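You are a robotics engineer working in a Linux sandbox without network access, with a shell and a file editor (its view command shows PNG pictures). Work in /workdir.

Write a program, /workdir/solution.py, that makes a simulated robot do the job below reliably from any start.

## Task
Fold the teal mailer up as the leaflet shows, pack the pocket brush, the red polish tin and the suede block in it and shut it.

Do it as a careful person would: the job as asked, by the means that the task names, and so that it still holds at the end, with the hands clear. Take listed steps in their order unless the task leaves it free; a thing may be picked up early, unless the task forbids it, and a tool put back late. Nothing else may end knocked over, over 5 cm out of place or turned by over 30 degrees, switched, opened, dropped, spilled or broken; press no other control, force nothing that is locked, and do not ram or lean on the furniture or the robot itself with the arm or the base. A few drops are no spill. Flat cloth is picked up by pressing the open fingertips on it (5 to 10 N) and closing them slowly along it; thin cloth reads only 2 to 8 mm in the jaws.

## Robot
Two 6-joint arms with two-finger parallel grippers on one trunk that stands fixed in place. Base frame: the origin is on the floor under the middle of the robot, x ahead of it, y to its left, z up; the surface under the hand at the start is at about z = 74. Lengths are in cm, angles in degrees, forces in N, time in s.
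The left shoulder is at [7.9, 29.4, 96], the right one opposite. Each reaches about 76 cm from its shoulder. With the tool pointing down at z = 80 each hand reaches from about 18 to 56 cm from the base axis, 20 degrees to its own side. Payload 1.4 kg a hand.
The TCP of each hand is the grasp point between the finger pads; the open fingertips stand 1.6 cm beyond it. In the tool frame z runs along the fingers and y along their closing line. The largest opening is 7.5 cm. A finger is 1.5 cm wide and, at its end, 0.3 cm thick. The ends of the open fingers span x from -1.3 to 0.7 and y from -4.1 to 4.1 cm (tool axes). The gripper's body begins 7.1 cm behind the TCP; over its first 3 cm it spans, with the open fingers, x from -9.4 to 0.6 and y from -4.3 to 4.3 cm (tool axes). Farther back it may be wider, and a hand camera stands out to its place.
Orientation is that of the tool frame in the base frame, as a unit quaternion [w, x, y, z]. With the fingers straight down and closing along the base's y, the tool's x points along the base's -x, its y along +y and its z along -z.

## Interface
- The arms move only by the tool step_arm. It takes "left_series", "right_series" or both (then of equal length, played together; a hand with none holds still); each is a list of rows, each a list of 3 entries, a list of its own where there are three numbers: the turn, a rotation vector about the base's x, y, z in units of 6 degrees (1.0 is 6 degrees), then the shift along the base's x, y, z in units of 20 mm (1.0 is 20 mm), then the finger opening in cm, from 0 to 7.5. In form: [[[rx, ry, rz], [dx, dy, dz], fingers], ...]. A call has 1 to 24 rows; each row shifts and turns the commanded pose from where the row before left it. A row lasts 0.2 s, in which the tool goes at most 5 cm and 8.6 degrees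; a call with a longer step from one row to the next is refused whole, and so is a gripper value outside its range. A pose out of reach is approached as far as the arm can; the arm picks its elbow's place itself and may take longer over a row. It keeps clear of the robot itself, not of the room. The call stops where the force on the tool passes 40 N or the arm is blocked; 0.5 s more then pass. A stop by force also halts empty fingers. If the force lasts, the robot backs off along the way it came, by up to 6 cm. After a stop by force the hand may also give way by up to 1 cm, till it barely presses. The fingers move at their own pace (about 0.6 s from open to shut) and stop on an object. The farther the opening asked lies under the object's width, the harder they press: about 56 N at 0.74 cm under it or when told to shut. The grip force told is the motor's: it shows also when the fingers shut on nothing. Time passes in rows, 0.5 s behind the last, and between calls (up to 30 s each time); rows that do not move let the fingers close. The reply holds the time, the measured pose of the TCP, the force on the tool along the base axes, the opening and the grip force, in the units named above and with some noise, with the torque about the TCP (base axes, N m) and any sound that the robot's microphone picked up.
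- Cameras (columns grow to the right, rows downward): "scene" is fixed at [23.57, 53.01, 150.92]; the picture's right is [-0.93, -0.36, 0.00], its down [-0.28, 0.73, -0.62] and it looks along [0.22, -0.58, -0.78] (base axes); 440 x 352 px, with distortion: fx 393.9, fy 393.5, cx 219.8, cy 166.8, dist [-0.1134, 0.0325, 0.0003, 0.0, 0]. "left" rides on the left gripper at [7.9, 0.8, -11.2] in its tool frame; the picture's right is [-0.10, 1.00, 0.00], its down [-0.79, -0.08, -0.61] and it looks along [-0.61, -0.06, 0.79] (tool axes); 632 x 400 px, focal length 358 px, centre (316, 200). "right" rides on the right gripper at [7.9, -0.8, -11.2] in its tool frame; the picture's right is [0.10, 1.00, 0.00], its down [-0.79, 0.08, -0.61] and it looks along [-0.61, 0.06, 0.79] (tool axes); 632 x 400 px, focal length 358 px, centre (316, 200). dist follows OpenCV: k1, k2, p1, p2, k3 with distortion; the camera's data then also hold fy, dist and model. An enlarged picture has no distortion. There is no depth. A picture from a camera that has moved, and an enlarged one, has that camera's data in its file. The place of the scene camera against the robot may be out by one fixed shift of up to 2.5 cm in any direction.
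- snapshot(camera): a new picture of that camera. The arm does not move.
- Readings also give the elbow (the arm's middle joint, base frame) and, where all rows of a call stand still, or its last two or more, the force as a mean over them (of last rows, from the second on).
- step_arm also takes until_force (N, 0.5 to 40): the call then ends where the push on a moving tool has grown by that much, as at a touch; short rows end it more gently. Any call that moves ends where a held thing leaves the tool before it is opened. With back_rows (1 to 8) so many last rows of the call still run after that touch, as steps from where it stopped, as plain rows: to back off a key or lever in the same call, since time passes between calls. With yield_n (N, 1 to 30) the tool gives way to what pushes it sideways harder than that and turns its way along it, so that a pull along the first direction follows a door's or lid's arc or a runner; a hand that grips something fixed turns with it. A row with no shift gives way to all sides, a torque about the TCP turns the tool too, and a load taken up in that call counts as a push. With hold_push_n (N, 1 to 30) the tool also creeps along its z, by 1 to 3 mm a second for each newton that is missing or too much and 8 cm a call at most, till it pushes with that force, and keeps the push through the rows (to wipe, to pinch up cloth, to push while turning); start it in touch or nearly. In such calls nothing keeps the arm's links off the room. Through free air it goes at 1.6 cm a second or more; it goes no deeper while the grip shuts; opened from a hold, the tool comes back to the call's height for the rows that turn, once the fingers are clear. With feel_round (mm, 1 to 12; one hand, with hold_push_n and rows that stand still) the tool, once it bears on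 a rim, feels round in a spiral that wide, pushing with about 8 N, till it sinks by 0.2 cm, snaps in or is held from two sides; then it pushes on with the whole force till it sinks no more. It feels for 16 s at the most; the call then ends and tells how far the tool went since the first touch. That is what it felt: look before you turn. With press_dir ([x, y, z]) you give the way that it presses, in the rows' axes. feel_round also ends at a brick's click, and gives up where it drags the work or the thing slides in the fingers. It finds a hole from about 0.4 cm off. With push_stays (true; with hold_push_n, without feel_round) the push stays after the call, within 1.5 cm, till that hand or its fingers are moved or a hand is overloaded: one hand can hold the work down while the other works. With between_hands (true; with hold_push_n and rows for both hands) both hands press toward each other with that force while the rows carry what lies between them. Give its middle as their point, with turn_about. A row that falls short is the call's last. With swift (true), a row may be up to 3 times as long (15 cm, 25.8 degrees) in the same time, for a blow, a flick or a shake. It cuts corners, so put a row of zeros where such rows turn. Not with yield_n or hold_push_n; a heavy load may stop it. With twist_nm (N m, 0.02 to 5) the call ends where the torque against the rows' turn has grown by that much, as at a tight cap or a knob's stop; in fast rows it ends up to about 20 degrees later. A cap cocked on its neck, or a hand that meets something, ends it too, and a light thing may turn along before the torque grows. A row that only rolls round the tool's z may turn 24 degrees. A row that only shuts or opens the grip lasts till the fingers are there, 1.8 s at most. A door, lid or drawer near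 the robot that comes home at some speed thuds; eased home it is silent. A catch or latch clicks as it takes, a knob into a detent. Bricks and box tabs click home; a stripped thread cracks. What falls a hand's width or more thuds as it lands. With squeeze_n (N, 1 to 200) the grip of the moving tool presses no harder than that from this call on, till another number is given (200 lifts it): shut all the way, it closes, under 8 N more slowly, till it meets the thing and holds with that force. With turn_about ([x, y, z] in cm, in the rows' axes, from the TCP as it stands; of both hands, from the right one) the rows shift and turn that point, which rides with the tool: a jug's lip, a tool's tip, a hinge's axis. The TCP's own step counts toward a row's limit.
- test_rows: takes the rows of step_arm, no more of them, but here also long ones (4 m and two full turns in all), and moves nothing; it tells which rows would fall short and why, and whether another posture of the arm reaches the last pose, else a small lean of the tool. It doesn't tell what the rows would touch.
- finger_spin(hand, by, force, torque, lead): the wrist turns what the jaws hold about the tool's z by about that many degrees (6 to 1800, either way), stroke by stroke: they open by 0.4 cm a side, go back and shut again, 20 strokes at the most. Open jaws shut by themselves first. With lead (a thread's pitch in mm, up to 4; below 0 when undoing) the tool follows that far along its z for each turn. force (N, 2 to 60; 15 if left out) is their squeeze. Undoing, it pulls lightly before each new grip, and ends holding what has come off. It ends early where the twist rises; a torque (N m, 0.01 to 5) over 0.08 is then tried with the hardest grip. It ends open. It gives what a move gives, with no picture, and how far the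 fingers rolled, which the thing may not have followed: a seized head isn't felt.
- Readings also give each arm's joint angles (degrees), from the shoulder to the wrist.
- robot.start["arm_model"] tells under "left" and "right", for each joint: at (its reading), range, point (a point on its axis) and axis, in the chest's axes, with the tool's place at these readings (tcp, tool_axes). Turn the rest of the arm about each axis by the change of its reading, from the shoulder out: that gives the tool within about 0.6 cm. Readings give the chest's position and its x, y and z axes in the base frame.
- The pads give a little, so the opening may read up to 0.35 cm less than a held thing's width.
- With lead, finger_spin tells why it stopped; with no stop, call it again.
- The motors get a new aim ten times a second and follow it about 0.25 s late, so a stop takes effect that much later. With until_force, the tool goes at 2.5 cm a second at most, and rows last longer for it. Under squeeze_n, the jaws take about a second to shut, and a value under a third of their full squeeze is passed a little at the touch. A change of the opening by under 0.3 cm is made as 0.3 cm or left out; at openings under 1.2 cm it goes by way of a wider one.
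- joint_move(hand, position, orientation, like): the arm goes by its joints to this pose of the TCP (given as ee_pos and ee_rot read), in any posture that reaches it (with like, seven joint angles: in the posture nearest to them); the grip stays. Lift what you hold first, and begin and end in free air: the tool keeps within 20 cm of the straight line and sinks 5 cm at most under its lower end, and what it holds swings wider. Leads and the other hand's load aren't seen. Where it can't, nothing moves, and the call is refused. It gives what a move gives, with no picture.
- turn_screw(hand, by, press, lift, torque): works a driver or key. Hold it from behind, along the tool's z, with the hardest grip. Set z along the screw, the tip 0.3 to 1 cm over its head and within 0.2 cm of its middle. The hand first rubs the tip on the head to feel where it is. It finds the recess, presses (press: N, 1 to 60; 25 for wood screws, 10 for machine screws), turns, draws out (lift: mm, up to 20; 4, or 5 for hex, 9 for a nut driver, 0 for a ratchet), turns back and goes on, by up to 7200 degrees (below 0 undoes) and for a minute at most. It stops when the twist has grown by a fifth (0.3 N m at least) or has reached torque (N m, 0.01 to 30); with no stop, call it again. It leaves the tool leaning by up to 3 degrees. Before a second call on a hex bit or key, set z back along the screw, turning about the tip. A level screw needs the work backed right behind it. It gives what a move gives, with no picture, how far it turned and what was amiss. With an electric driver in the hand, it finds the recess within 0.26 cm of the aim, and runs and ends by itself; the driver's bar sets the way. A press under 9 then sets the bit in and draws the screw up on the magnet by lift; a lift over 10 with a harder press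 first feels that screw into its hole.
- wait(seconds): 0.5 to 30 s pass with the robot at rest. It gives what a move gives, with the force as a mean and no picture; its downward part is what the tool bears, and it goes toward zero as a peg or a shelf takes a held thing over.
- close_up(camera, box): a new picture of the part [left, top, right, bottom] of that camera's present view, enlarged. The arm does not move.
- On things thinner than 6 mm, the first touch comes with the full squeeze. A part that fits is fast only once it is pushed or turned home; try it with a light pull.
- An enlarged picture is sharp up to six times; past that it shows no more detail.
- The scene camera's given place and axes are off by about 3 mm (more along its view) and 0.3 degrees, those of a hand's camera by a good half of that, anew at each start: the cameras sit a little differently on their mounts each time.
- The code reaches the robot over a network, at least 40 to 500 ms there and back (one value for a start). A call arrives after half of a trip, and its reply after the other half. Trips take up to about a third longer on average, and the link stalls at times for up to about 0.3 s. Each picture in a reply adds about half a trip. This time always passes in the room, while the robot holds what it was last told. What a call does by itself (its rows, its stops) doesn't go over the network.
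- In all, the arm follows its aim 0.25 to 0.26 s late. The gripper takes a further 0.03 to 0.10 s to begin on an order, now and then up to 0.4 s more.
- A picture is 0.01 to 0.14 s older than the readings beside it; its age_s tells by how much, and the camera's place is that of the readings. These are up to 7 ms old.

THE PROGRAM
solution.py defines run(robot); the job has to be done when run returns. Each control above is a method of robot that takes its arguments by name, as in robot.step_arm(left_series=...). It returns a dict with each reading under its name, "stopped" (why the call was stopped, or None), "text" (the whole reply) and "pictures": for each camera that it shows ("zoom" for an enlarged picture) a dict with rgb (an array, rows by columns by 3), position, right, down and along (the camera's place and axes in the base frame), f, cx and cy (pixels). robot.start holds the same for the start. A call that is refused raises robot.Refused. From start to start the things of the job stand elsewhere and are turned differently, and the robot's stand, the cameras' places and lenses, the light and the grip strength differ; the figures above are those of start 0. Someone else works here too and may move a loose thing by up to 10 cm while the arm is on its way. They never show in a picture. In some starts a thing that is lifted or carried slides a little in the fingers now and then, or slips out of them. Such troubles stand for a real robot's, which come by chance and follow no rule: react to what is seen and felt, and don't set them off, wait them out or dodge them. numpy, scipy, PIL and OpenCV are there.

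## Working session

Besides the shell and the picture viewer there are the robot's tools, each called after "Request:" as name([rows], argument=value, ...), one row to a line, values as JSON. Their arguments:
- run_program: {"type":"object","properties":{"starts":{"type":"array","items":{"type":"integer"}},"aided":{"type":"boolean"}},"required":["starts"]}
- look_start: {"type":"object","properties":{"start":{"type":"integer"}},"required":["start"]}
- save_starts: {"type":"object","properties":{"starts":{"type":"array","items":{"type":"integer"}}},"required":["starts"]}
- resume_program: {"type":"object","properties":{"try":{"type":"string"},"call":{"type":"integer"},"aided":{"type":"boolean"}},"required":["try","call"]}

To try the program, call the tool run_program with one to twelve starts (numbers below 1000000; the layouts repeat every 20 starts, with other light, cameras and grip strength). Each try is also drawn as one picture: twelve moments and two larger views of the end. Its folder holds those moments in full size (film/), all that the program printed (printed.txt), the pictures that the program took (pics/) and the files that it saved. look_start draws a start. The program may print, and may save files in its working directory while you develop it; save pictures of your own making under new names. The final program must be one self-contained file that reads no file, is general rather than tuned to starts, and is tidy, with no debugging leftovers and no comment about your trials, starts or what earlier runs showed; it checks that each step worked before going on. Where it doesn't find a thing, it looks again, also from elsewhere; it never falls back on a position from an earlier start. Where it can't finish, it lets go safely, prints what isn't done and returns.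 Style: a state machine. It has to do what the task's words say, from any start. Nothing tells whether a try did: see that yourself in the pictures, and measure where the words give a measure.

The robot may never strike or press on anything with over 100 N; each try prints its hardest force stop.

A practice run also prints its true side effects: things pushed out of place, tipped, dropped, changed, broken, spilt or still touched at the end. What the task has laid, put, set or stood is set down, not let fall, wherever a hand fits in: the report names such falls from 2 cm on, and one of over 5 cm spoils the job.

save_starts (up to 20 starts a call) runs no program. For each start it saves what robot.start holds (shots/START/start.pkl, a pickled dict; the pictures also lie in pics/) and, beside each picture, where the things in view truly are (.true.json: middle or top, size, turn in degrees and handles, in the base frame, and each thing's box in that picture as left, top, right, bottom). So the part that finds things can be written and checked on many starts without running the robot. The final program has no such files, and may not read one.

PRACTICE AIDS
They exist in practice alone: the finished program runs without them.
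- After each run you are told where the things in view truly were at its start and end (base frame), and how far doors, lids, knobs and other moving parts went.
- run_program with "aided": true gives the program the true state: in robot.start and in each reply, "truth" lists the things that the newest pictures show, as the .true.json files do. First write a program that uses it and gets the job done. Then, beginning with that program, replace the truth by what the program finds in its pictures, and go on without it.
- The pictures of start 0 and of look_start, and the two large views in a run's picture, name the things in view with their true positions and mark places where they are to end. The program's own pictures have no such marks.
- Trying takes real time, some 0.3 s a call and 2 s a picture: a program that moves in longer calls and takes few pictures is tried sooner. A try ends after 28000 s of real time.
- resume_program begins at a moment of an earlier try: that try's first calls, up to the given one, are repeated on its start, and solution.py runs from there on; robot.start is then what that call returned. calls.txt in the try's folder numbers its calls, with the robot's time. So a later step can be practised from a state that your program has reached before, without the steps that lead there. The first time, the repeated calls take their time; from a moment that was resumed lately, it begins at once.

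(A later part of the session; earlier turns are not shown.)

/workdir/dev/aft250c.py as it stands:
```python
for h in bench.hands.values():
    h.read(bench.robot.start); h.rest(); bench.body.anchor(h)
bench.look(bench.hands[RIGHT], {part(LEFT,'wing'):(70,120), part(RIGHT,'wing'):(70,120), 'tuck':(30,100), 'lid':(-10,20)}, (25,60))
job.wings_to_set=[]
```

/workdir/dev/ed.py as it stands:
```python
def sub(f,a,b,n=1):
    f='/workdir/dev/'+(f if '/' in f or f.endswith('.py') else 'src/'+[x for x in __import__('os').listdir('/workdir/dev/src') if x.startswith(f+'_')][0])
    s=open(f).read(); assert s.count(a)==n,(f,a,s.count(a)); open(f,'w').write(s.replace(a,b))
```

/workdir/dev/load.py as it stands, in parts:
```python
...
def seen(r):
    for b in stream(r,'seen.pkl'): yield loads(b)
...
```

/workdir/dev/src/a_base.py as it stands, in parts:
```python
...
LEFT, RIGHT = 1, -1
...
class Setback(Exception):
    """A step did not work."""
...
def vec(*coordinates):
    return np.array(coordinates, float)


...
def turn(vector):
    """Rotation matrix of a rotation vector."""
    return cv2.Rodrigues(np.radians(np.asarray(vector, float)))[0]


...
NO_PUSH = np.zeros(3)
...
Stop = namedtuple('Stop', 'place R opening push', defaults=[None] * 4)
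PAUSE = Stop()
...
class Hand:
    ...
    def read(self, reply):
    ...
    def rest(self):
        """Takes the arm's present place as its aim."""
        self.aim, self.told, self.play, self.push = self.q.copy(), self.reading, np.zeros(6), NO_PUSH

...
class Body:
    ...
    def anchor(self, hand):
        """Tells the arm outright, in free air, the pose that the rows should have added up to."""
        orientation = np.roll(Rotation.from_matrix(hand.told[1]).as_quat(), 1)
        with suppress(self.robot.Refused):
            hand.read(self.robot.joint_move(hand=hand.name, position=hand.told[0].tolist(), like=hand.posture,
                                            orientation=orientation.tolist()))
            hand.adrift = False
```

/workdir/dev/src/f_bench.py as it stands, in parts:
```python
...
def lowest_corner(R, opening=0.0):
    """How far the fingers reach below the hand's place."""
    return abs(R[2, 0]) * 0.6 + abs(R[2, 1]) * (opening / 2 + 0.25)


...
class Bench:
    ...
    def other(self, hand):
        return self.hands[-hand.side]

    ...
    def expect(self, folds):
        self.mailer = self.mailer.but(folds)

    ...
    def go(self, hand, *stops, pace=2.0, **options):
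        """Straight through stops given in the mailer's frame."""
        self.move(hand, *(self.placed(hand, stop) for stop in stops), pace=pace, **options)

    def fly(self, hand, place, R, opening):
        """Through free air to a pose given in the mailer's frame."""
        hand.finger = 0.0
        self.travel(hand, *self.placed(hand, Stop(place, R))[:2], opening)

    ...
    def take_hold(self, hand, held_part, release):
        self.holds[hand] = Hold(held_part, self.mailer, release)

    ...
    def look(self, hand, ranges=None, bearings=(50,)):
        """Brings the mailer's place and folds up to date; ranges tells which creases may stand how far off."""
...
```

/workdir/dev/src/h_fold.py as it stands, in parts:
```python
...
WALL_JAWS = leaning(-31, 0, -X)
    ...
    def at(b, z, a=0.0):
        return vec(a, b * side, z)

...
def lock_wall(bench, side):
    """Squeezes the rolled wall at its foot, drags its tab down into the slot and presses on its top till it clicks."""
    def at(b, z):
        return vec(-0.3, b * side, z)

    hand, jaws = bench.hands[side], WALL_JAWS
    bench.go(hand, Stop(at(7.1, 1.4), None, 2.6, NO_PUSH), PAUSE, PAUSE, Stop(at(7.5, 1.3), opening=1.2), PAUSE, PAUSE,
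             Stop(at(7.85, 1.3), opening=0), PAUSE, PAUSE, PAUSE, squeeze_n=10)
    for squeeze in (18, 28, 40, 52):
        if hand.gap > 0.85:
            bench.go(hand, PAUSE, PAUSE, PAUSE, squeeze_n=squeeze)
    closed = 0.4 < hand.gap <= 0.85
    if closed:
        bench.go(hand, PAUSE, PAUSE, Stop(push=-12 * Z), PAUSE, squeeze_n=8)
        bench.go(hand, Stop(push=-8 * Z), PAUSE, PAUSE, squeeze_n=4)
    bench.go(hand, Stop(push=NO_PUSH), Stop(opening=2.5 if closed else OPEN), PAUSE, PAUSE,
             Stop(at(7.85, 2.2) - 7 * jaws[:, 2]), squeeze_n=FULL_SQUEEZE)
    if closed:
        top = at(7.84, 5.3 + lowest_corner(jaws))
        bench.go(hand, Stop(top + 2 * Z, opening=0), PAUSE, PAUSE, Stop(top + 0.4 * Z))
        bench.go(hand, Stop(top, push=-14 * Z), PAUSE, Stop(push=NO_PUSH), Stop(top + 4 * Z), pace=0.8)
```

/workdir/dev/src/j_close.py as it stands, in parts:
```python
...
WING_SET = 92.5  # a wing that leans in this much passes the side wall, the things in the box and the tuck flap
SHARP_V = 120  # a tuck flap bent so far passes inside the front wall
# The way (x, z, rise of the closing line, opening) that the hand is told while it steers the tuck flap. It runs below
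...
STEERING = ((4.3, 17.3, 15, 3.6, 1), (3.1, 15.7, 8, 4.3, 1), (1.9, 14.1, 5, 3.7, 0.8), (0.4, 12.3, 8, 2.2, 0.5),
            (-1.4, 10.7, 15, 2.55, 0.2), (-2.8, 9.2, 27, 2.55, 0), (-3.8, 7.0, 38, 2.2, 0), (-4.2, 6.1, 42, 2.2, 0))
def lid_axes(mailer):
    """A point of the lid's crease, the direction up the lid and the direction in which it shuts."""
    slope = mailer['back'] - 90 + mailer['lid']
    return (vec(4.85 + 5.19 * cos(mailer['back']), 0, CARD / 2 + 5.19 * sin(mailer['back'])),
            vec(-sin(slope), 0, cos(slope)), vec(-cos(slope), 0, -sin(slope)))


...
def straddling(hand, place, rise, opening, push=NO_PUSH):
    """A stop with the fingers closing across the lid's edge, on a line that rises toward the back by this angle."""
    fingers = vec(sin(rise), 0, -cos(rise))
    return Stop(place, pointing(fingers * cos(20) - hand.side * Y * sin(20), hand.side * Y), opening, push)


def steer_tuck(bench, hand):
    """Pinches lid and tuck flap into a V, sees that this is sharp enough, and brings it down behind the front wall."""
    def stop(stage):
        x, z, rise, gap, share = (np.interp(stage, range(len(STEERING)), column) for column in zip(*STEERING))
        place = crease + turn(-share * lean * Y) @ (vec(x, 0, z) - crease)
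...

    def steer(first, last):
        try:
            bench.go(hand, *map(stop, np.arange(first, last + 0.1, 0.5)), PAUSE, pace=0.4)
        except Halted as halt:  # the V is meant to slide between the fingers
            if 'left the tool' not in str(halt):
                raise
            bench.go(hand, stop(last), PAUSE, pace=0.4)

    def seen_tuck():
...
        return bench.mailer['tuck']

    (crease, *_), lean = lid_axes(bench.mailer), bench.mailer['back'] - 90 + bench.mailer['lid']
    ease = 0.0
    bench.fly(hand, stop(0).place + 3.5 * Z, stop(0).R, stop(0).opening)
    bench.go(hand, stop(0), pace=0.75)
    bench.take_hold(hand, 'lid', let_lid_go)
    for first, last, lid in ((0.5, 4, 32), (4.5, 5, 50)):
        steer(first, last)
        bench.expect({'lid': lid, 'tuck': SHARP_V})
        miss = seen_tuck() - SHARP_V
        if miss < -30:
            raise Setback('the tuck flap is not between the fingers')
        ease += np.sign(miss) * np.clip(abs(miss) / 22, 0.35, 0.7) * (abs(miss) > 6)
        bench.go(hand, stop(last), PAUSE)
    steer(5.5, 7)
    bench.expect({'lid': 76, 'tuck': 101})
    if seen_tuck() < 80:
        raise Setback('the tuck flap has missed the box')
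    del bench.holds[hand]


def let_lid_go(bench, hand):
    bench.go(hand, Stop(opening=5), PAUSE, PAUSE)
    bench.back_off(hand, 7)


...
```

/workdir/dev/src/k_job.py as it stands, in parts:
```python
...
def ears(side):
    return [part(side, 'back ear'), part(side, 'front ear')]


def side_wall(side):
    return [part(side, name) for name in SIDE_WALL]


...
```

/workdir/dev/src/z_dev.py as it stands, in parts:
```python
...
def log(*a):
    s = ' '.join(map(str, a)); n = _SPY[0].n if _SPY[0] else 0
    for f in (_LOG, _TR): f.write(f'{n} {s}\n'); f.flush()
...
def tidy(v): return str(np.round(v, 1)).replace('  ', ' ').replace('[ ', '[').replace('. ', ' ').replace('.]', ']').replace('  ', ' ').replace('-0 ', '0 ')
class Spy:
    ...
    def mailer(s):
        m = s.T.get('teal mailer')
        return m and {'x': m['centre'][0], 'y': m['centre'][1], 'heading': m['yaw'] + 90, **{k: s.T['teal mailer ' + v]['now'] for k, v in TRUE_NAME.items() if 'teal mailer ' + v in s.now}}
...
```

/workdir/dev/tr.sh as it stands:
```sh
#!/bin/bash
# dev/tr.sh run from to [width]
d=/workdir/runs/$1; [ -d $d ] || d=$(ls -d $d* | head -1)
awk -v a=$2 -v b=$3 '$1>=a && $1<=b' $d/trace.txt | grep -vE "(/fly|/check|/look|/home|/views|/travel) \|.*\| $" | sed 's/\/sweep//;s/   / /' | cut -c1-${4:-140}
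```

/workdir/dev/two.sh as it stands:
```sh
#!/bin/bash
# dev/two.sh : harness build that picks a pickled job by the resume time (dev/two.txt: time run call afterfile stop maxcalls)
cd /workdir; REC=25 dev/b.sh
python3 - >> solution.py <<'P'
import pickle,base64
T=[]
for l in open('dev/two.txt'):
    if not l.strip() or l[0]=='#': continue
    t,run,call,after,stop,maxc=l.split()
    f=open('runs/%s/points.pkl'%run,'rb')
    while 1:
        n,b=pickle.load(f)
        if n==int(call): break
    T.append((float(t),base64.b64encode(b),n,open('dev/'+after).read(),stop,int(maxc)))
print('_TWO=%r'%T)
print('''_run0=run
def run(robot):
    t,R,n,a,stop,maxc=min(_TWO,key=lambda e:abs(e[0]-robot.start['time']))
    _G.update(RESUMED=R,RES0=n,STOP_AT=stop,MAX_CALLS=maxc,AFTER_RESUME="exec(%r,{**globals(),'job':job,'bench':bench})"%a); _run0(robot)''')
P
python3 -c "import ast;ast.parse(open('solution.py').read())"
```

Request:
resume_program(try="107_start250", call=555, aided=true)

```text
start 250: the program ran to its end; ended at 1099 s after 20 calls; force stops 0; side effects: care box lid is still touched; care box flap is still touched; picture: runs/112_start250/film.png
truly, at the start (base frame, cm): teal mailer middle [44.6, -6.1, 74.1], turned -74.0 degrees; pocket brush middle [51.3, 19.0, 75.0], turned -58.0 degrees; teal mailer inside top [45.0, -6.0, 74.2], turned -74.0 degrees; red polish tin middle [61.0, -32.0, 74.9], turned -29.0 degrees; suede block middle [64.1, -4.0, 75.1], turned 22.0 degrees; teal mailer right front ear middle [40.3, -17.6, 74.1], turned to -0.0 degrees (shut 90.0, open 0.0); teal mailer front wall middle [37.5, -8.1, 74.1], turned to -0.0 degrees (shut 90.0, open 0.0); teal mailer right outer wall middle [47.5, -16.3, 74.1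], turned to 0.0 degrees (shut 90.0, open 0.0); teal mailer right wall top middle [48.3, -19.1, 74.1], turned to 0.0 degrees (shut 90.0, open 0.0); teal mailer right inner wall middle [49.1, -21.7, 74.1], turned to 0.0 degrees (shut 90.0, open 0.0); teal mailer left inner wall middle [40.1, 9.6, 74.1], turned to -0.0 degrees (shut 90.0, open 0.0); teal mailer left front ear middle [34.9, 1.5, 74.1], turned to -0.0 degrees (shut 90.0, open 0.0); teal mailer left wall top middle [40.9, 6.9, 74.1], turned to -0.0 degrees (shut 90.0, open 0.0); teal mailer left outer wall middle [41.7, 4.2, 74.1], turned to -0.0 degrees (shut 90.0, open 0.0); teal mailer right back ear middle [54.3, -13.6, 74.1], turned to 0.0 degrees (shut 90.0, open 0.0); teal mailer back wall middle [51.8, -4.0, 74.1], turned to -0.0 degrees (shut 90.0, open 0.0)
truly, at the end (base frame, cm): teal mailer middle [44.3, 0.9, 74.1], turned -90.0 degrees; pocket brush middle [44.8, 6.0, 75.2], turned -90.0 degrees; teal mailer inside top [44.7, 0.9, 74.2], turned -90.0 degrees; red polish tin middle [46.1, 1.0, 75.1], turned 50.0 degrees; suede block middle [44.6, -4.0, 75.1], turned -87.0 degrees; teal mailer tuck flap middle [40.8, 0.9, 81.3], turned to 123.8 degrees (shut 90.0, open 0.0); teal mailer lid middle [44.8, 0.9, 81.4], turned to 61.8 degrees (shut 90.0, open 0.0); teal mailer front wall middle [39.4, 0.9, 76.7], turned to 89.5 degrees (shut 90.0, open 0.0); teal mailer left lid wing middle [43.8, 8.2, 79.8], turned to 88.5 degrees (shut 90.0, open 0.0); teal mailer right lid wing middle [43.7, -6.2, 79.8], turned to 92.9 degrees (shut 90.0, open 0.0); teal mailer left wall top middle [44.3, 8.8, 79.3], turned to 90.7 degrees (shut 90.0, open 0.0); teal mailer right wall top middle [44.2, -7.0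, 79.3], turned to 96.1 degrees (shut 90.0, open 0.0); teal mailer left front ear middle [41.5, 8.8, 76.5], turned to 89.4 degrees (shut 90.0, open 0.0); teal mailer left inner wall middle [44.3, 8.5, 76.8], turned to 88.5 degrees (shut 90.0, open 0.0); teal mailer left outer wall middle [44.3, 9.0, 76.7], turned to 89.5 degrees (shut 90.0, open 0.0); teal mailer back wall middle [49.1, 0.9, 76.7], turned to 91.4 degrees (shut 90.0, open 0.0)
truly, parts that move: teal mailer right front ear turns from 90 (shut) to 0 (open) degrees: -0 at the start, -0 to 89.4 on the way, 89.4 at the end; teal mailer front wall turns from 90 (shut) to 0 (open) degrees: -0 at the start, -0 to 89.5 on the way, 89.5 at the end; teal mailer right outer wall turns from 90 (shut) to 0 (open) degrees: 0 at the start, 0 to 89.5 on the way, 89.5 at the end; teal mailer right wall top turns from 90 (shut) to 0 (open) degrees: 0 at the start, 0 to 96.1 on the way, 96.1 at the end; teal mailer right inner wall turns from 90 (shut) to 0 (open) degrees: 0 at the start, 0 to 0 on the way, 0 at the end; teal mailer left inner wall turns from 90 (shut) to 0 (open) degrees: -0 at the start, -0 to 88.5 on the way, 88.5 at the end; teal mailer left front ear turns from 90 (shut) to 0 (open) degrees: -0 at the start, -0 to 89.4 on the way, 89.4 at the end; teal mailer left wall top turns from 90 (shut) to 0 (open) degrees: -0 at the start, -0 to 90.7 on the way, 90.7 at the end
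```

Request:
resume_program(try="107_start209", call=277, aided=true)

```text
start 209: the program ran to its end; ended at 658 s after 62 calls; force stops 0; side effects: care box right side is still touched; care box right inner is still touched; picture: runs/113_start209/film.png
truly, at the start (base frame, cm): teal mailer middle [41.1, -4.5, 74.1], turned -112.0 degrees; pocket brush middle [53.4, 19.4, 75.0], turned -10.0 degrees; teal mailer inside top [41.5, -4.6, 74.2], turned -112.0 degrees; red polish tin middle [65.1, -39.6, 74.9], turned 12.0 degrees; suede block middle [43.8, -28.6, 74.9], turned 52.0 degrees; teal mailer front wall middle [34.3, -1.7, 74.1], turned to 0.0 degrees (shut 90.0, open 0.0); teal mailer left front ear middle [38.2, 7.5, 74.1], turned to -0.0 degrees (shut 90.0, open 0.0); teal mailer right inner wall middle [34.9, -19.5, 74.1], turned to -0.0 degrees (shut 90.0, open 0.0); teal mailer right wall top middle [36.0, -17.0, 74.1], turned to -0.0 degrees (shut 90.0, open 0.0); teal mailer right outer wall middle [37.0, -14.4, 74.1], turned to -0.0 degrees (shut 90.0, open 0.0); teal mailer right front ear middle [30.6, -10.9, 74.1], turned to -0.0 degrees (shut 90.0, open 0.0); teal mailer left outer wall middle [45.2, 5.4, 74.1], turned to -0.0 degrees (shut 90.0, open 0.0); teal mailer left wall top middle [46.3, 8.0, 74.1], turned to -0.0 degrees (shut 90.0, open 0.0); teal mailer right back ear middle [44.1, -16.4, 74.1], turned to 0.0 degrees (shut 90.0, open 0.0); teal mailer left inner wall middle [47.3, 10.6, 74.1], turned to -0.0 degrees (shut 90.0, open 0.0); teal mailer right lid wing middle [51.4, -18.6, 74.1], turned to 0.0 degrees (shut 90.0, open 0.0)
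truly, at the end (base frame, cm): teal mailer middle [43.7, -0.2, 74.1], turned -89.0 degrees; pocket brush middle [59.5, 29.1, 75.0], turned 61.0 degrees; teal mailer inside top [44.1, -0.2, 74.2], turned -89.0 degrees; red polish tin middle [65.1, -39.6, 74.9], turned 12.0 degrees; suede block middle [45.1, -36.9, 74.9], turned 90.0 degrees; teal mailer right inner wall middle [43.9, -7.8, 76.7], turned to 88.4 degrees (shut 90.0, open 0.0); teal mailer right outer wall middle [43.9, -8.3, 76.7], turned to 90.4 degrees (shut 90.0, open 0.0); teal mailer right wall top middle [43.9, -8.0, 79.3], turned to 92.1 degrees (shut 90.0, open 0.0); teal mailer right front ear middle [41.2, -8.1, 76.5], turned to 89.8 degrees (shut 90.0, open 0.0); teal mailer right back ear middle [46.7, -8.0, 76.6], turned to 89.8 degrees (shut 90.0, open 0.0); teal mailer front wall middle [38.9, -0.3, 76.7], turned to 90.0 degrees (shut 90.0, open 0.0); teal mailer right lid wing middle [48.9, -9.3, 84.2], turned to 1.4 degrees (shut 90.0, open 0.0); teal mailer back wall middle [48.6, -0.1, 76.7], turned to 89.0 degrees (shut 90.0, open 0.0); teal mailer lid middle [48.7, -0.1, 84.0], turned to 0.1 degrees (shut 90.0, open 0.0); teal mailer left inner wall middle [43.5, 7.4, 76.7], turned to 85.0 degrees (shut 90.0, open 0.0); teal mailer left wall top middle [43.5, 7.7, 79.3], turned to 94.2 degrees (shut 90.0, open 0.0)
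truly, parts that move: teal mailer front wall turns from 90 (shut) to 0 (open) degrees: 0 at the start, 0 to 91 on the way, 90 at the end; teal mailer left front ear turns from 90 (shut) to 0 (open) degrees: -0 at the start, -0 to 167 on the way, 89.4 at the end; teal mailer right inner wall turns from 90 (shut) to 0 (open) degrees: -0 at the start, -0 to 107 on the way, 88.4 at the end; teal mailer right wall top turns from 90 (shut) to 0 (open) degrees: -0 at the start, -0 to 103.3 on the way, 92.1 at the end; teal mailer right outer wall turns from 90 (shut) to 0 (open) degrees: -0 at the start, -0.1 to 90.5 on the way, 90.4 at the end; teal mailer right front ear turns from 90 (shut) to 0 (open) degrees: -0 at the start, -0 to 161.4 on the way, 89.8 at the end; teal mailer left outer wall turns from 90 (shut) to 0 (open) degrees: -0 at the start, -0 to 90.5 on the way, 89.5 at the end; teal mailer left wall top turns from 90 (shut) to 0 (open) degrees: -0 at the start, -0 to 103.4 on the way, 94.2 at the end
```

```bash
cd /workdir; dev/tr.sh 112_start250 517 590 150; dev/tr.sh 113_start209 270 390 170
```

```text
517 steer_tuck:22 |l e[-0.2 -0.1 0.1] F[0 0 1] g3.6 | 
519 steer:2 |l e[0.5 -0.3 1 ] F[0 0 -1] g2.5 | B=92 L=31 T=114
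521  saw seen_tuck:1/look [44.2 0.5 -0.2] d[0.1 -0.4 -0.2] L=34(31) T=112(114) RT=90(96) m50/0.94 0.2s
522 steer_tuck:31 |l e[0.4 -0.3 0.9] F[0 0 -0] g2.3 | L=34 LFE=89
523 steer:2 |l e[0.3 -0.2 0.7] F[0 0 1] g2.0 | L=51
525  saw seen_tuck:1/look [44.2 0.4 -0.2] d[0 -0.5 -0.2] L=54(51) T=113(115) RT=90(96) m50/1.00 0.2s
526 steer_tuck:31 |l e[0.2 -0.2 0.6] F[-1 1 2] g1.8 | T=119
527 STOP stopped in row 3 (left hand): the held thing left the tool; the commanded pose is now the measured one
527 steer:2 |l e[0 0 0] F[0 0 0] g1.5 | L=58 T=124
528 STOP stopped in row 2 (left hand): the held thing left the tool; the commanded pose is now the measured one
528 steer:6 |l e[0 0 0] F[0 0 0] g1.5 | M[44.3 0.9 0.1 0 0 ] L=62
528 SETBACK stopped in row 2 (left hand): the held thing left the tool; the commanded pose is now the measured one ['advance', 'shut', 'steer_tuck', '
528 STATE shut t=1099 upset
277 shift left [0.1 0 -0.2]
277 shift right [0.1 0.2 0 ]
277 TRUE M[43.9 -0.6 0.1 1 0 ] F=90 B=87 LFE=86 LBE=87 RFE=83 RBE=89 brush[59.5 29.1 75 151 0 ] tin[65.1 -39.6 74.9 102 0 ] block[45.1 -36.9 74.9 180 0 ]
278  anchor right False [0 0 -0] [0 0 -0.2]
280  saw <module>:4/look [43.9 -0.3 360.7] d[0 0.3 -0.3] F=80(90) B=87(87) RFE=80(83) RBE=87(89) m62/0.97 0.2s
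280 STATE fold_ears t=531 
280 STATE lock_side_walls t=531 
282 roll_wall:15 |r e[-0.2 -0.1 0 ] F[0 2 -0] g0.0 | 
283 roll_wall:16 |l e[0.4 -0.1 0 ] F[0 0 2] g0.1 | M[43.9 -0.5 0.8 1 5 ] F=84 LO=2
284 roll_wall:17 |r e[-0.1 -0.2 -0.2] F[0 1 -0] g0.0 | M[43.9 -0.2 0.8 1 5 ] RO=4 RT=2 RI=2
285 roll_wall:18 |l e[0.3 0.2 -0.2] F[0 -1 -14] g0.1 | M[43.9 -0.2 0.1 2 0 ] F=90 RO=8 RT=4 RI=4
286 tilt_front:1 |l e[0.3 0.2 -0.2] F[1 -1 -13] g0.1 | F=78
287 roll_wall:25 |r e[-0.2 0.7 0.7] F[1 2 0] g0.0 | RO=23 RT=10 RI=10
288 roll_wall:28 |r e[-0.1 0.4 0.3] F[0 1 -0] g0.0 | RO=42 RT=5 RI=4
289 roll_wall:28 |r e[-0.1 0.1 0 ] F[0 1 -1] g0.0 | RO=68
290 roll_wall:28 |r e[-0.1 0.1 -0.1] F[0 2 -1] g0.0 | RO=88 RFE=89
291 tilt_front:1 |l e[0.3 0.2 -0.2] F[0 0 -12] g0.1 | F=91
292 roll_wall:37 |r e[-0.1 0 0 ] F[1 0 -2] g7.5 | RO=76
293 roll_wall:40 |r e[-0.5 -0.4 -0.4] F[2 1 -6] g7.5 | RO=90 RT=103 RI=47
294 roll_wall:45 |r e[-0.3 0 -0.3] F[1 0 -0] g6.3 | 
295 lock_wall:6 |r e[0.1 0.7 0.1] F[0 -1 0] g2.2 | RI=59
296 lock_wall:10 |r e[0.1 0.4 0.1] F[-1 -1 2] g1.3 | RT=79 RI=92
297 lock_wall:10 |r e[0 0.1 0.1] F[0 0 1] g0.6 | RT=73 RI=107
298 lock_wall:13 |r e[-0.2 0.1 -0.2] F[-1 -1 -10] g0.6 | 
299 lock_wall:14 |r e[-0.1 0.1 -0.2] F[-1 -1 -5] g0.6 | RT=81 RI=99
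300 lock_wall:15 |r e[0 0.1 0.1] F[-1 -1 2] g2.5 | RI=97
301 lock_wall:19 |r e[-0.1 0 -0.1] F[1 0 -3] g0.0 | 
302 NOTE {'heard': 'click'}
302 lock_wall:20 |r e[0 0 -0.1] F[-1 0 3] g0.0 | RT=90 RI=89
306  saw roll_and_lock:8/check [44 0 361.4] d[0.1 0.2 -0.6]  m97/0.97 0.0s
306 STATE fold_ears t=586 
306 STATE lock_side_walls t=586 
307 slip_off:3 |l e[0.3 -0.1 0 ] F[-1 1 3] g3.2 | 
310 grip_wall:8 |r e[0 0 -0.2] F[2 0 -2] g0.6 | M[43.8 0.1 0.1 2 0 ]
311 hold_wall:4 |r e[-0.2 0.1 -0.5] F[1 0 -12] g0.6 | 
313  saw hold_wall:5/look [43.7 -0.2 361.3] d[-0.1 -0.3 -0.7]  m66/0.93 0.0s
315  saw lock_side_walls:12/check [43.9 -0.1 361.7] d[0.1 -0.2 -0.3] LFE=92(86) LBE=89(87) m66/0.96 0.1s
315 STATE fold_ears t=607 
315 STATE lock_side_walls t=607 
317 roll_wall:15 |l e[0 0 0] F[0 -1 -1] g0.0 | 
318 roll_wall:16 |r e[-0.2 -0.1 -0.2] F[2 1 -2] g0.6 | M[43.6 0.1 1.1 2 3 ]
319 roll_wall:17 |l e[-0.2 -0.1 -0.3] F[0 0 1] g0.0 | 
320 roll_wall:18 |r e[-0.5 0 -0.6] F[-1 -1 -10] g0.6 | M[43.7 -0.2 0.1 1 0 ] LO=8 LT=5 LI=4
321 roll_wall:25 |l e[0 -0.8 0.7] F[1 -2 0] g0.0 | LO=24 LT=10 LI=10
322 roll_wall:28 |l e[0.1 -0.4 0.2] F[0 -1 -0] g0.0 | LO=40 LT=5 LI=4
323 roll_wall:28 |l e[0.1 -0.3 0 ] F[1 -2 -1] g0.0 | LO=70 LFE=88
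324 roll_wall:28 |l e[0 0.1 -0.2] F[1 -3 -1] g0.0 | LO=87 LBE=89
325 roll_wall:37 |l e[0.1 0 0 ] F[2 -1 -3] g7.5 | LO=77
326 roll_wall:40 |l e[-0.3 0.5 -0.7] F[1 0 -5] g7.5 | LO=90 LT=103 LI=49 LFE=90
327 roll_wall:45 |l e[-0.1 0 -0.6] F[0 0 1] g6.3 | LI=47
328 lock_wall:6 |l e[0.3 -0.7 0 ] F[1 1 -1] g2.2 | LT=101 LI=60
329 lock_wall:10 |l e[0.3 -0.2 0 ] F[1 0 -1] g1.0 | LT=74 LI=100
330 lock_wall:10 |l e[0.3 0 0 ] F[1 0 -1] g0.6 | LI=106
331 lock_wall:13 |l e[0.1 0.2 -0.2] F[0 0 -12] g0.6 | LI=104
332 lock_wall:14 |l e[0.1 0.1 -0.2] F[0 0 -8] g0.6 | LT=81 LI=99
333 lock_wall:15 |l e[0.2 -0.3 0 ] F[0 0 -0] g2.5 | LI=98
334 lock_wall:19 |l e[0.1 0 -0.1] F[2 -1 -4] g0.0 | 
335 NOTE {'heard': 'click'}
335 lock_wall:20 |l e[0 0 -0.2] F[-1 0 3] g0.0 | LT=94 LI=85 RT=92
336 roll_and_lock:8/check |l e[0.1 0 -0.4] F[-1 0 2] g7.5 | B=89
339  saw roll_and_lock:8/check [43.7 -0.3 361.1] d[0 -0.1 0.1] LT=90(94) LI=90(85) m104/0.88 0.0s
339 STATE fold_ears t=658 
```

```bash
cd /workdir; python3 - <<'E'
exec(open('/workdir/dev/ed.py').read())
s=open('/workdir/dev/src/j_close.py').read()
old=s[s.index('def steer_tuck'):s.index('def let_lid_go')]
new='''def steer_tuck(bench, hand):
    """Pinches lid and tuck flap into a V, sees that this is sharp enough, and brings it down behind the front wall."""
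    def stop(stage):
        x, z, rise, gap, share = (np.interp(stage, range(len(STEERING)), column) for column in zip(*STEERING))
        place = crease + turn(-share * lean * Y) @ (vec(x, 0, z) - crease)
        return straddling(hand, place, rise + share * lean / 2, max(1.3, gap + ease))

    def steer(first, last, lid):
        """Goes on where the robot stops because the V slides between the fingers; returns the flap's angle as seen."""
        stops = [stop(stage) for stage in np.arange(first, last + 0.1, 0.5)]
        for _ in range(10):
            try:
                bench.go(hand, *stops, PAUSE, pace=0.5)
                break
            except Halted as halt:
                if 'left the tool' not in str(halt):
                    raise
                stops = stops[-1:]
        bench.expect({'lid': lid, 'tuck': min(116, 177 - lid)})
        bench.look(bench.other(hand), {'lid': (0, 90), 'tuck': (50, 160)}, (80,))
        if bench.mailer['tuck'] < 82:
            raise Setback('the tuck flap has sprung free')
        return bench.mailer['tuck']

    (crease, *_), lean = lid_axes(bench.mailer), bench.mailer['back'] - 90 + bench.mailer['lid']
    ease = 0.0
    bench.fly(hand, stop(0).place + 3.5 * Z, stop(0).R, stop(0).opening)
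    bench.take_hold(hand, 'lid', let_lid_go)
    for stages in ((0, 4, 32), (4, 5, 50)):
        tuck = steer(*stages)
        if not SHARP_V[0] <= tuck <= SHARP_V[1]:
            ease += np.interp(tuck, [100, *SHARP_V], [-0.8, -0.35, 0.35])
    steer(5, 7, 76)
    del bench.holds[hand]


'''
sub('j',old,new)
sub('j',"SHARP_V = 120  # a tuck flap bent so far passes inside the front wall","SHARP_V = 111, 130  # a tuck flap bent so far passes inside the front wall and keeps its spring")
sub('h',"""    if closed:
        top = at(7.84, 5.3 + lowest_corner(jaws))
        bench.go(hand, Stop(top + 2 * Z, opening=0), PAUSE, PAUSE, Stop(top + 0.4 * Z))
        bench.go(hand, Stop(top, push=-14 * Z), PAUSE, Stop(push=NO_PUSH), Stop(top + 4 * Z), pace=0.8)
""","""    if closed:
        press_wall_home(bench, hand)


def press_wall_home(bench, hand):
    \"\"\"Presses on the top of a side wall, harder each time, till its tab clicks.\"\"\"
    clicks = bench.body.clicks
    for b, force in ((7.84, 14), (7.65, 19), (7.84, 24)):
        top = vec(-0.3, b * hand.side, 5.3 + lowest_corner(WALL_JAWS))
        bench.go(hand, Stop(top + 2 * Z, opening=0), PAUSE, PAUSE, Stop(top + 0.4 * Z))
        bench.go(hand, Stop(top, push=-force * Z), PAUSE, PAUSE, pace=0.8)
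        bench.go(hand, Stop(push=NO_PUSH), Stop(top + 2 * Z), pace=0.8)
        if bench.body.clicks > clicks:
            break
    bench.go(hand, Stop(top + 4 * Z))
""")
E
cat > dev/aft209b.py <<'E'
for h in bench.hands.values():
    old=h.reading[0]; h.read(bench.robot.start); log('shift', h.name, tidy(h.reading[0]-old))
h=bench.hands[RIGHT]; h.rest(); bench.body.anchor(h)
bench.look(h, {**dict.fromkeys(side_wall(RIGHT),(0,105)), **dict.fromkeys(ears(RIGHT),(45,105))}, (20,80))
T=bench.robot.T
def say(): log('T', ' '.join('%.1f'%T['teal mailer '+k]['now'] for k in ('front wall','back wall','right outer wall','right wall top','right inner wall')))
say()
bench.fly(h, vec(-0.3,-7.84,9.5), WALL_JAWS, 0)
press_wall_home(bench,h); say()
job.state=None
E
grep "^327 " runs/107_start209/calls.txt
printf '640 108_start209 302 aft209b.py pack_things 320\n1064.5 108_start250 508 aft250c.py none 540\n' > dev/two.txt; dev/two.sh
```

```text
327 645.8 s snapshot
```

Request:
resume_program(try="107_start250", call=555, aided=true)

```text
start 250: the program ran to its end; ended at 1162 s after 41 calls; force stops 0; side effects: none; picture: runs/114_start250/film.png
truly, at the start (base frame, cm): teal mailer middle [44.6, -6.1, 74.1], turned -74.0 degrees; pocket brush middle [51.3, 19.0, 75.0], turned -58.0 degrees; teal mailer inside top [45.0, -6.0, 74.2], turned -74.0 degrees; red polish tin middle [61.0, -32.0, 74.9], turned -29.0 degrees; suede block middle [64.1, -4.0, 75.1], turned 22.0 degrees; teal mailer right front ear middle [40.3, -17.6, 74.1], turned to -0.0 degrees (shut 90.0, open 0.0); teal mailer front wall middle [37.5, -8.1, 74.1], turned to -0.0 degrees (shut 90.0, open 0.0); teal mailer right outer wall middle [47.5, -16.3, 74.1], turned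 to 0.0 degrees (shut 90.0, open 0.0); teal mailer right wall top middle [48.3, -19.1, 74.1], turned to 0.0 degrees (shut 90.0, open 0.0); teal mailer right inner wall middle [49.1, -21.7, 74.1], turned to 0.0 degrees (shut 90.0, open 0.0); teal mailer left inner wall middle [40.1, 9.6, 74.1], turned to -0.0 degrees (shut 90.0, open 0.0); teal mailer left front ear middle [34.9, 1.5, 74.1], turned to -0.0 degrees (shut 90.0, open 0.0); teal mailer left wall top middle [40.9, 6.9, 74.1], turned to -0.0 degrees (shut 90.0, open 0.0); teal mailer left outer wall middle [41.7, 4.2, 74.1], turned to -0.0 degrees (shut 90.0, open 0.0); teal mailer right back ear middle [54.3, -13.6, 74.1], turned to 0.0 degrees (shut 90.0, open 0.0); teal mailer back wall middle [51.8, -4.0, 74.1], turned to -0.0 degrees (shut 90.0, open 0.0)
truly, at the end (base frame, cm): teal mailer left wall top middle [44.5, 8.8, 79.3], turned to 90.7 degrees (shut 90.0, open 0.0); teal mailer left lid wing middle [44.5, 8.2, 77.2], turned to 88.8 degrees (shut 90.0, open 0.0); teal mailer left outer wall middle [44.5, 9.0, 76.7], turned to 89.5 degrees (shut 90.0, open 0.0); teal mailer lid middle [44.4, 0.9, 79.1], turned to 91.4 degrees (shut 90.0, open 0.0); teal mailer front wall middle [39.5, 1.0, 76.7], turned to 89.3 degrees (shut 90.0, open 0.0); teal mailer tuck flap middle [39.7, 1.0, 76.6], turned to 88.1 degrees (shut 90.0, open 0.0); teal mailer back wall middle [49.2, 0.8, 76.7], turned to 91.1 degrees (shut 90.0, open 0.0); teal mailer right wall top middle [44.3, -7.0, 79.3], turned to 96.1 degrees (shut 90.0, open 0.0); teal mailer right lid wing middle [44.3, -6.3, 77.2], turned to 92.9 degrees (shut 90.0, open 0.0); teal mailer right inner wall middle [44.3, -6.7, 76.7], turned to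 83.1 degrees (shut 90.0, open 0.0); teal mailer right outer wall middle [44.3, -7.2, 76.7], turned to 89.5 degrees (shut 90.0, open 0.0); leaflet middle [79.1, -2.3, 87.3], turned -88.0 degrees
truly, parts that move: teal mailer right front ear turns from 90 (shut) to 0 (open) degrees: -0 at the start, -0 to 89.4 on the way, 89.4 at the end; teal mailer front wall turns from 90 (shut) to 0 (open) degrees: -0 at the start, -0 to 89.5 on the way, 89.3 at the end; teal mailer right outer wall turns from 90 (shut) to 0 (open) degrees: 0 at the start, 0 to 89.5 on the way, 89.5 at the end; teal mailer right wall top turns from 90 (shut) to 0 (open) degrees: 0 at the start, 0 to 96.1 on the way, 96.1 at the end; teal mailer right inner wall turns from 90 (shut) to 0 (open) degrees: 0 at the start, 0 to 83.1 on the way, 83.1 at the end; teal mailer left inner wall turns from 90 (shut) to 0 (open) degrees: -0 at the start, -0 to 88.5 on the way, 88.5 at the end; teal mailer left front ear turns from 90 (shut) to 0 (open) degrees: -0 at the start, -0 to 89.4 on the way, 89.4 at the end; teal mailer left wall top turns from 90 (shut) to 0 (open) degrees: -0 at the start, -0 to 90.7 on the way, 90.7 at the end
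```

Request:
resume_program(try="107_start209", call=327, aided=true)

```text
start 209: the program ran to its end; ended at 678 s after 16 calls; force stops 0; side effects: care box front is still touched; picture: runs/115_start209/film.png
truly, at the start (base frame, cm): teal mailer middle [41.1, -4.5, 74.1], turned -112.0 degrees; pocket brush middle [53.4, 19.4, 75.0], turned -10.0 degrees; teal mailer inside top [41.5, -4.6, 74.2], turned -112.0 degrees; red polish tin middle [65.1, -39.6, 74.9], turned 12.0 degrees; suede block middle [43.8, -28.6, 74.9], turned 52.0 degrees; teal mailer front wall middle [34.3, -1.7, 74.1], turned to 0.0 degrees (shut 90.0, open 0.0); teal mailer left front ear middle [38.2, 7.5, 74.1], turned to -0.0 degrees (shut 90.0, open 0.0); teal mailer right inner wall middle [34.9, -19.5, 74.1], turned to -0.0 degrees (shut 90.0, open 0.0); teal mailer right wall top middle [36.0, -17.0, 74.1], turned to -0.0 degrees (shut 90.0, open 0.0); teal mailer right outer wall middle [37.0, -14.4, 74.1], turned to -0.0 degrees (shut 90.0, open 0.0); teal mailer right front ear middle [30.6, -10.9, 74.1], turned to -0.0 degrees (shut 90.0, open 0.0); teal mailer left outer wall middle [45.2, 5.4, 74.1], turned to -0.0 degrees (shut 90.0, open 0.0); teal mailer left wall top middle [46.3, 8.0, 74.1], turned to -0.0 degrees (shut 90.0, open 0.0); teal mailer right back ear middle [44.1, -16.4, 74.1], turned to 0.0 degrees (shut 90.0, open 0.0); teal mailer left inner wall middle [47.3, 10.6, 74.1], turned to -0.0 degrees (shut 90.0, open 0.0); teal mailer right lid wing middle [51.4, -18.6, 74.1], turned to 0.0 degrees (shut 90.0, open 0.0)
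truly, at the end (base frame, cm): teal mailer middle [44.1, -0.2, 74.1], turned -88.0 degrees; pocket brush middle [59.5, 29.1, 75.0], turned 61.0 degrees; teal mailer inside top [44.5, -0.2, 74.2], turned -88.0 degrees; red polish tin middle [65.1, -39.6, 74.9], turned 12.0 degrees; suede block middle [45.1, -36.9, 74.9], turned 90.0 degrees; teal mailer front wall middle [39.3, -0.4, 76.7], turned to 90.9 degrees (shut 90.0, open 0.0); teal mailer left front ear middle [41.1, 7.7, 76.5], turned to 85.7 degrees (shut 90.0, open 0.0); teal mailer right wall top middle [44.4, -8.1, 79.4], turned to 74.7 degrees (shut 90.0, open 0.0); teal mailer right lid wing middle [49.7, -9.2, 84.2], turned to 1.2 degrees (shut 90.0, open 0.0); teal mailer right inner wall middle [44.3, -7.6, 76.9], turned to 101.0 degrees (shut 90.0, open 0.0); teal mailer right outer wall middle [44.4, -8.3, 76.7], turned to 89.4 degrees (shut 90.0, open 0.0); teal mailer right front ear middle [41.6, -8.1, 76.5], turned to 89.4 degrees (shut 90.0, open 0.0); teal mailer left outer wall middle [43.7, 10.5, 74.1], turned to 0.9 degrees (shut 90.0, open 0.0); teal mailer left back ear middle [46.7, 7.9, 76.6], turned to 86.8 degrees (shut 90.0, open 0.0); teal mailer right back ear middle [47.2, -7.9, 76.6], turned to 89.4 degrees (shut 90.0, open 0.0); teal mailer lid middle [49.4, 0.0, 84.0], turned to 0.4 degrees (shut 90.0, open 0.0)
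truly, parts that move: teal mailer front wall turns from 90 (shut) to 0 (open) degrees: 0 at the start, 0 to 90.9 on the way, 90.9 at the end; teal mailer left front ear turns from 90 (shut) to 0 (open) degrees: -0 at the start, -0 to 85.8 on the way, 85.7 at the end; teal mailer right inner wall turns from 90 (shut) to 0 (open) degrees: -0 at the start, -0 to 108.4 on the way, 101 at the end; teal mailer right wall top turns from 90 (shut) to 0 (open) degrees: -0 at the start, -0 to 103.3 on the way, 74.7 at the end; teal mailer right outer wall turns from 90 (shut) to 0 (open) degrees: -0 at the start, -0 to 90.5 on the way, 89.4 at the end; teal mailer right front ear turns from 90 (shut) to 0 (open) degrees: -0 at the start, -0 to 90 on the way, 89.4 at the end; teal mailer left outer wall turns from 90 (shut) to 0 (open) degrees: -0 at the start, -0 to 2.2 on the way, 0.9 at the end; teal mailer left wall top turns from 90 (shut) to 0 (open) degrees: -0 at the start, -0 to -0 on the way, -0 at the end
```

```bash
cd /workdir; dev/tr.sh 114_start250 516 590 150; dev/tr.sh 115_start209 270 390 170
```

```text
518 steer:5 |l e[0.6 -0.2 1 ] F[0 0 -2] g2.5 | B=92 L=31 T=115
520  saw steer:12/look [44.2 0.5 -0.4] d[0.1 -0.4 -0.4] L=34(31) T=112(115) RT=90(96) m58/0.97 0.2s
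521 steer:5 |l e[0.2 -0.1 0.4] F[-1 0 2] g2.5 | L=51 T=111 LFE=89
523  saw steer:12/look [44.1 0.4 -0.1] d[0 -0.5 -0.1] L=55(51) T=109(111) RT=90(96) m52/0.94 0.2s
524 STOP stopped in row 6 (left hand): the held thing left the tool; the commanded pose is now the measured one
524 steer:5 |l e[0 0 0] F[0 0 0] g1.6 | M[44.3 0.9 0.1 -1 0 ] L=66 T=117
525 steer:5 |l e[0.1 -0.1 0.1] F[-1 1 1] g1.6 | L=79 T=101
526 steer:12/look |r e[0 0 -0.1] F[0 0 -1] g7.5 | T=98 tin[46.2 1 75.1 140 0 ] block[44.7 -4 75.1 3 0 ]
527  anchor right False [0 0 0] [0.2 0 0.2]
528  saw steer:12/look [44.4 0.3 -0.6] d[0 -0.6 0.4] L=82(80) T=105(98) RT=90(96) m54/1.00 0.2s
529 NOTE {'left hand out of reach, approached as far as the arm can': 'row 4 (row 4: the arm would meet the other arm; short by 0.2 cm and 5.0 degrees
529 press_lid:8 |l e[0 0 0] F[0 0 0] g5.0 | 
529 SETBACK row 4 (row 4: the arm would meet the other arm; short by 0.2 cm and 5.0 degrees) ['advance', 'shut', 'press_lid', 'go', 'move', 'play', 'h
529 STATE shut t=1100 upset
530 clear_hands:11 |l e[0 0 -0] F[0 0 0] g5.0 | 
531 NOTE {'left hand out of reach, approached as far as the arm can': 'row 2 (row 2: the arm would meet the other arm; short by 2.0 cm and 1.0 degrees
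531 clear_hands:12/back_off |l e[0 0 0] F[0 0 0] g5.0 | 
532 NOTE {'left hand out of reach, approached as far as the arm can': 'row 1 (row 1: the arm would meet the other arm; short by 2.7 cm and 0.0 degrees
534  anchor right False [-0.2 0.1 0.2] [-0.2 -0.6 0.2]
536  anchor left False [0.1 -0.1 0.6] [-0.1 -0.6 -0.1]
538 recover:10/check |l e[0 0.1 -0.2] F[0 0 1] g7.5 | RI=83
539  saw recover:10/check [44.6 0.4 -0.8] d[0.2 -0.5 0.2] L=83(80) T=106(98) RT=90(96) m104/0.96 0.3s
539 STATE shut t=1113 
540 press_lid:10/fly |l e[-0.1 0.1 -0.2] F[0 0 2] g5.0 | leaflet[79.1 -2.3 87.3 2 0 ]
541 press_lid:11 |l e[-0.4 0.1 -0.9] F[0 0 -1] g5.0 | 
542 press_lid:12 |l e[-0.1 0.1 -0.1] F[0 -1 -6] g5.0 | L=91 T=88
543 press_lid:13 |l e[-0.1 0.2 -0.2] F[0 -1 -8] g5.0 | 
545 press_lid:16 |l e[-0.1 0 -0.2] F[0 1 3] g5.0 | 
549  saw shut:20/check [44.5 0.3 -1.4] d[0.1 -0.6 -0.4] L=89(91) T=85(88) RT=90(96) RI=90(83) m107/0.88 0.4s
549 STATE shut t=1161 
302 shift left [0.2 -0.1 -0.2]
302 shift right [0.1 0.3 0 ]
303  anchor right False [0 0 0] [0 0 0]
304 <module>:3/look |r e[0 -0.1 0.1] F[1 0 -1] g7.5 | M[44.1 -0.2 0.1 2 0 ] F=91 B=87 LFE=86 LBE=87 RO=90 RT=74 RI=104 RFE=89 brush[59.5 29.1 75 151 0 ] tin[65.1 -39.6 74
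307  saw <module>:3/look [44.1 0.1 361.6] d[0 0.3 -0.4] RO=89(90) RT=72(74) RI=98(103) RFE=85(89) RBE=110 m90/0.97 0.9s
307 T 90.9 87.2 89.5 73.8 103.3
308 <module>:7/fly |r e[-0.2 0 -0.1] F[2 0 -3] g0.0 | RBE=89
309 press_wall_home:5 |r e[-0.2 0 -0.2] F[2 0 -4] g0.0 | 
310 press_wall_home:6 |r e[-0.4 0 -0.2] F[2 0 -17] g0.0 | RT=76 RI=101
311 press_wall_home:7 |r e[0.1 -0.1 0 ] F[-2 0 3] g0.0 | RT=74
312 press_wall_home:5 |r e[-0.1 -0.1 -0.2] F[1 0 -3] g0.0 | 
313 press_wall_home:6 |r e[-0.6 -0.1 -0.4] F[1 0 -21] g0.0 | RT=76
314 press_wall_home:7 |r e[0 -0.1 0 ] F[-2 0 3] g0.0 | RT=75
315 press_wall_home:5 |r e[0 0.1 0.1] F[1 0 -3] g0.0 | 
316 press_wall_home:6 |r e[-1 0 -0.9] F[1 -1 -25] g0.0 | 
317 press_wall_home:7 |r e[-0.1 0 -0.1] F[-1 0 2] g0.0 | 
318 press_wall_home:10 |r e[-0.1 -0.1 0 ] F[-1 0 3] g0.0 | 
318 T 90.9 87.2 89.4 74.7 101.0
318 DONE t=678 {'X': 44, 'Y': 0, 'H': 2, 'F': 91, 'L': 0, 'LO': 1, 'LFE': 86, 'LBE': 87, 'RO': 89, 'RT': 75, 'RI': 101, 'RFE': 89, 'RBE': 89, 'RW': 1}
```

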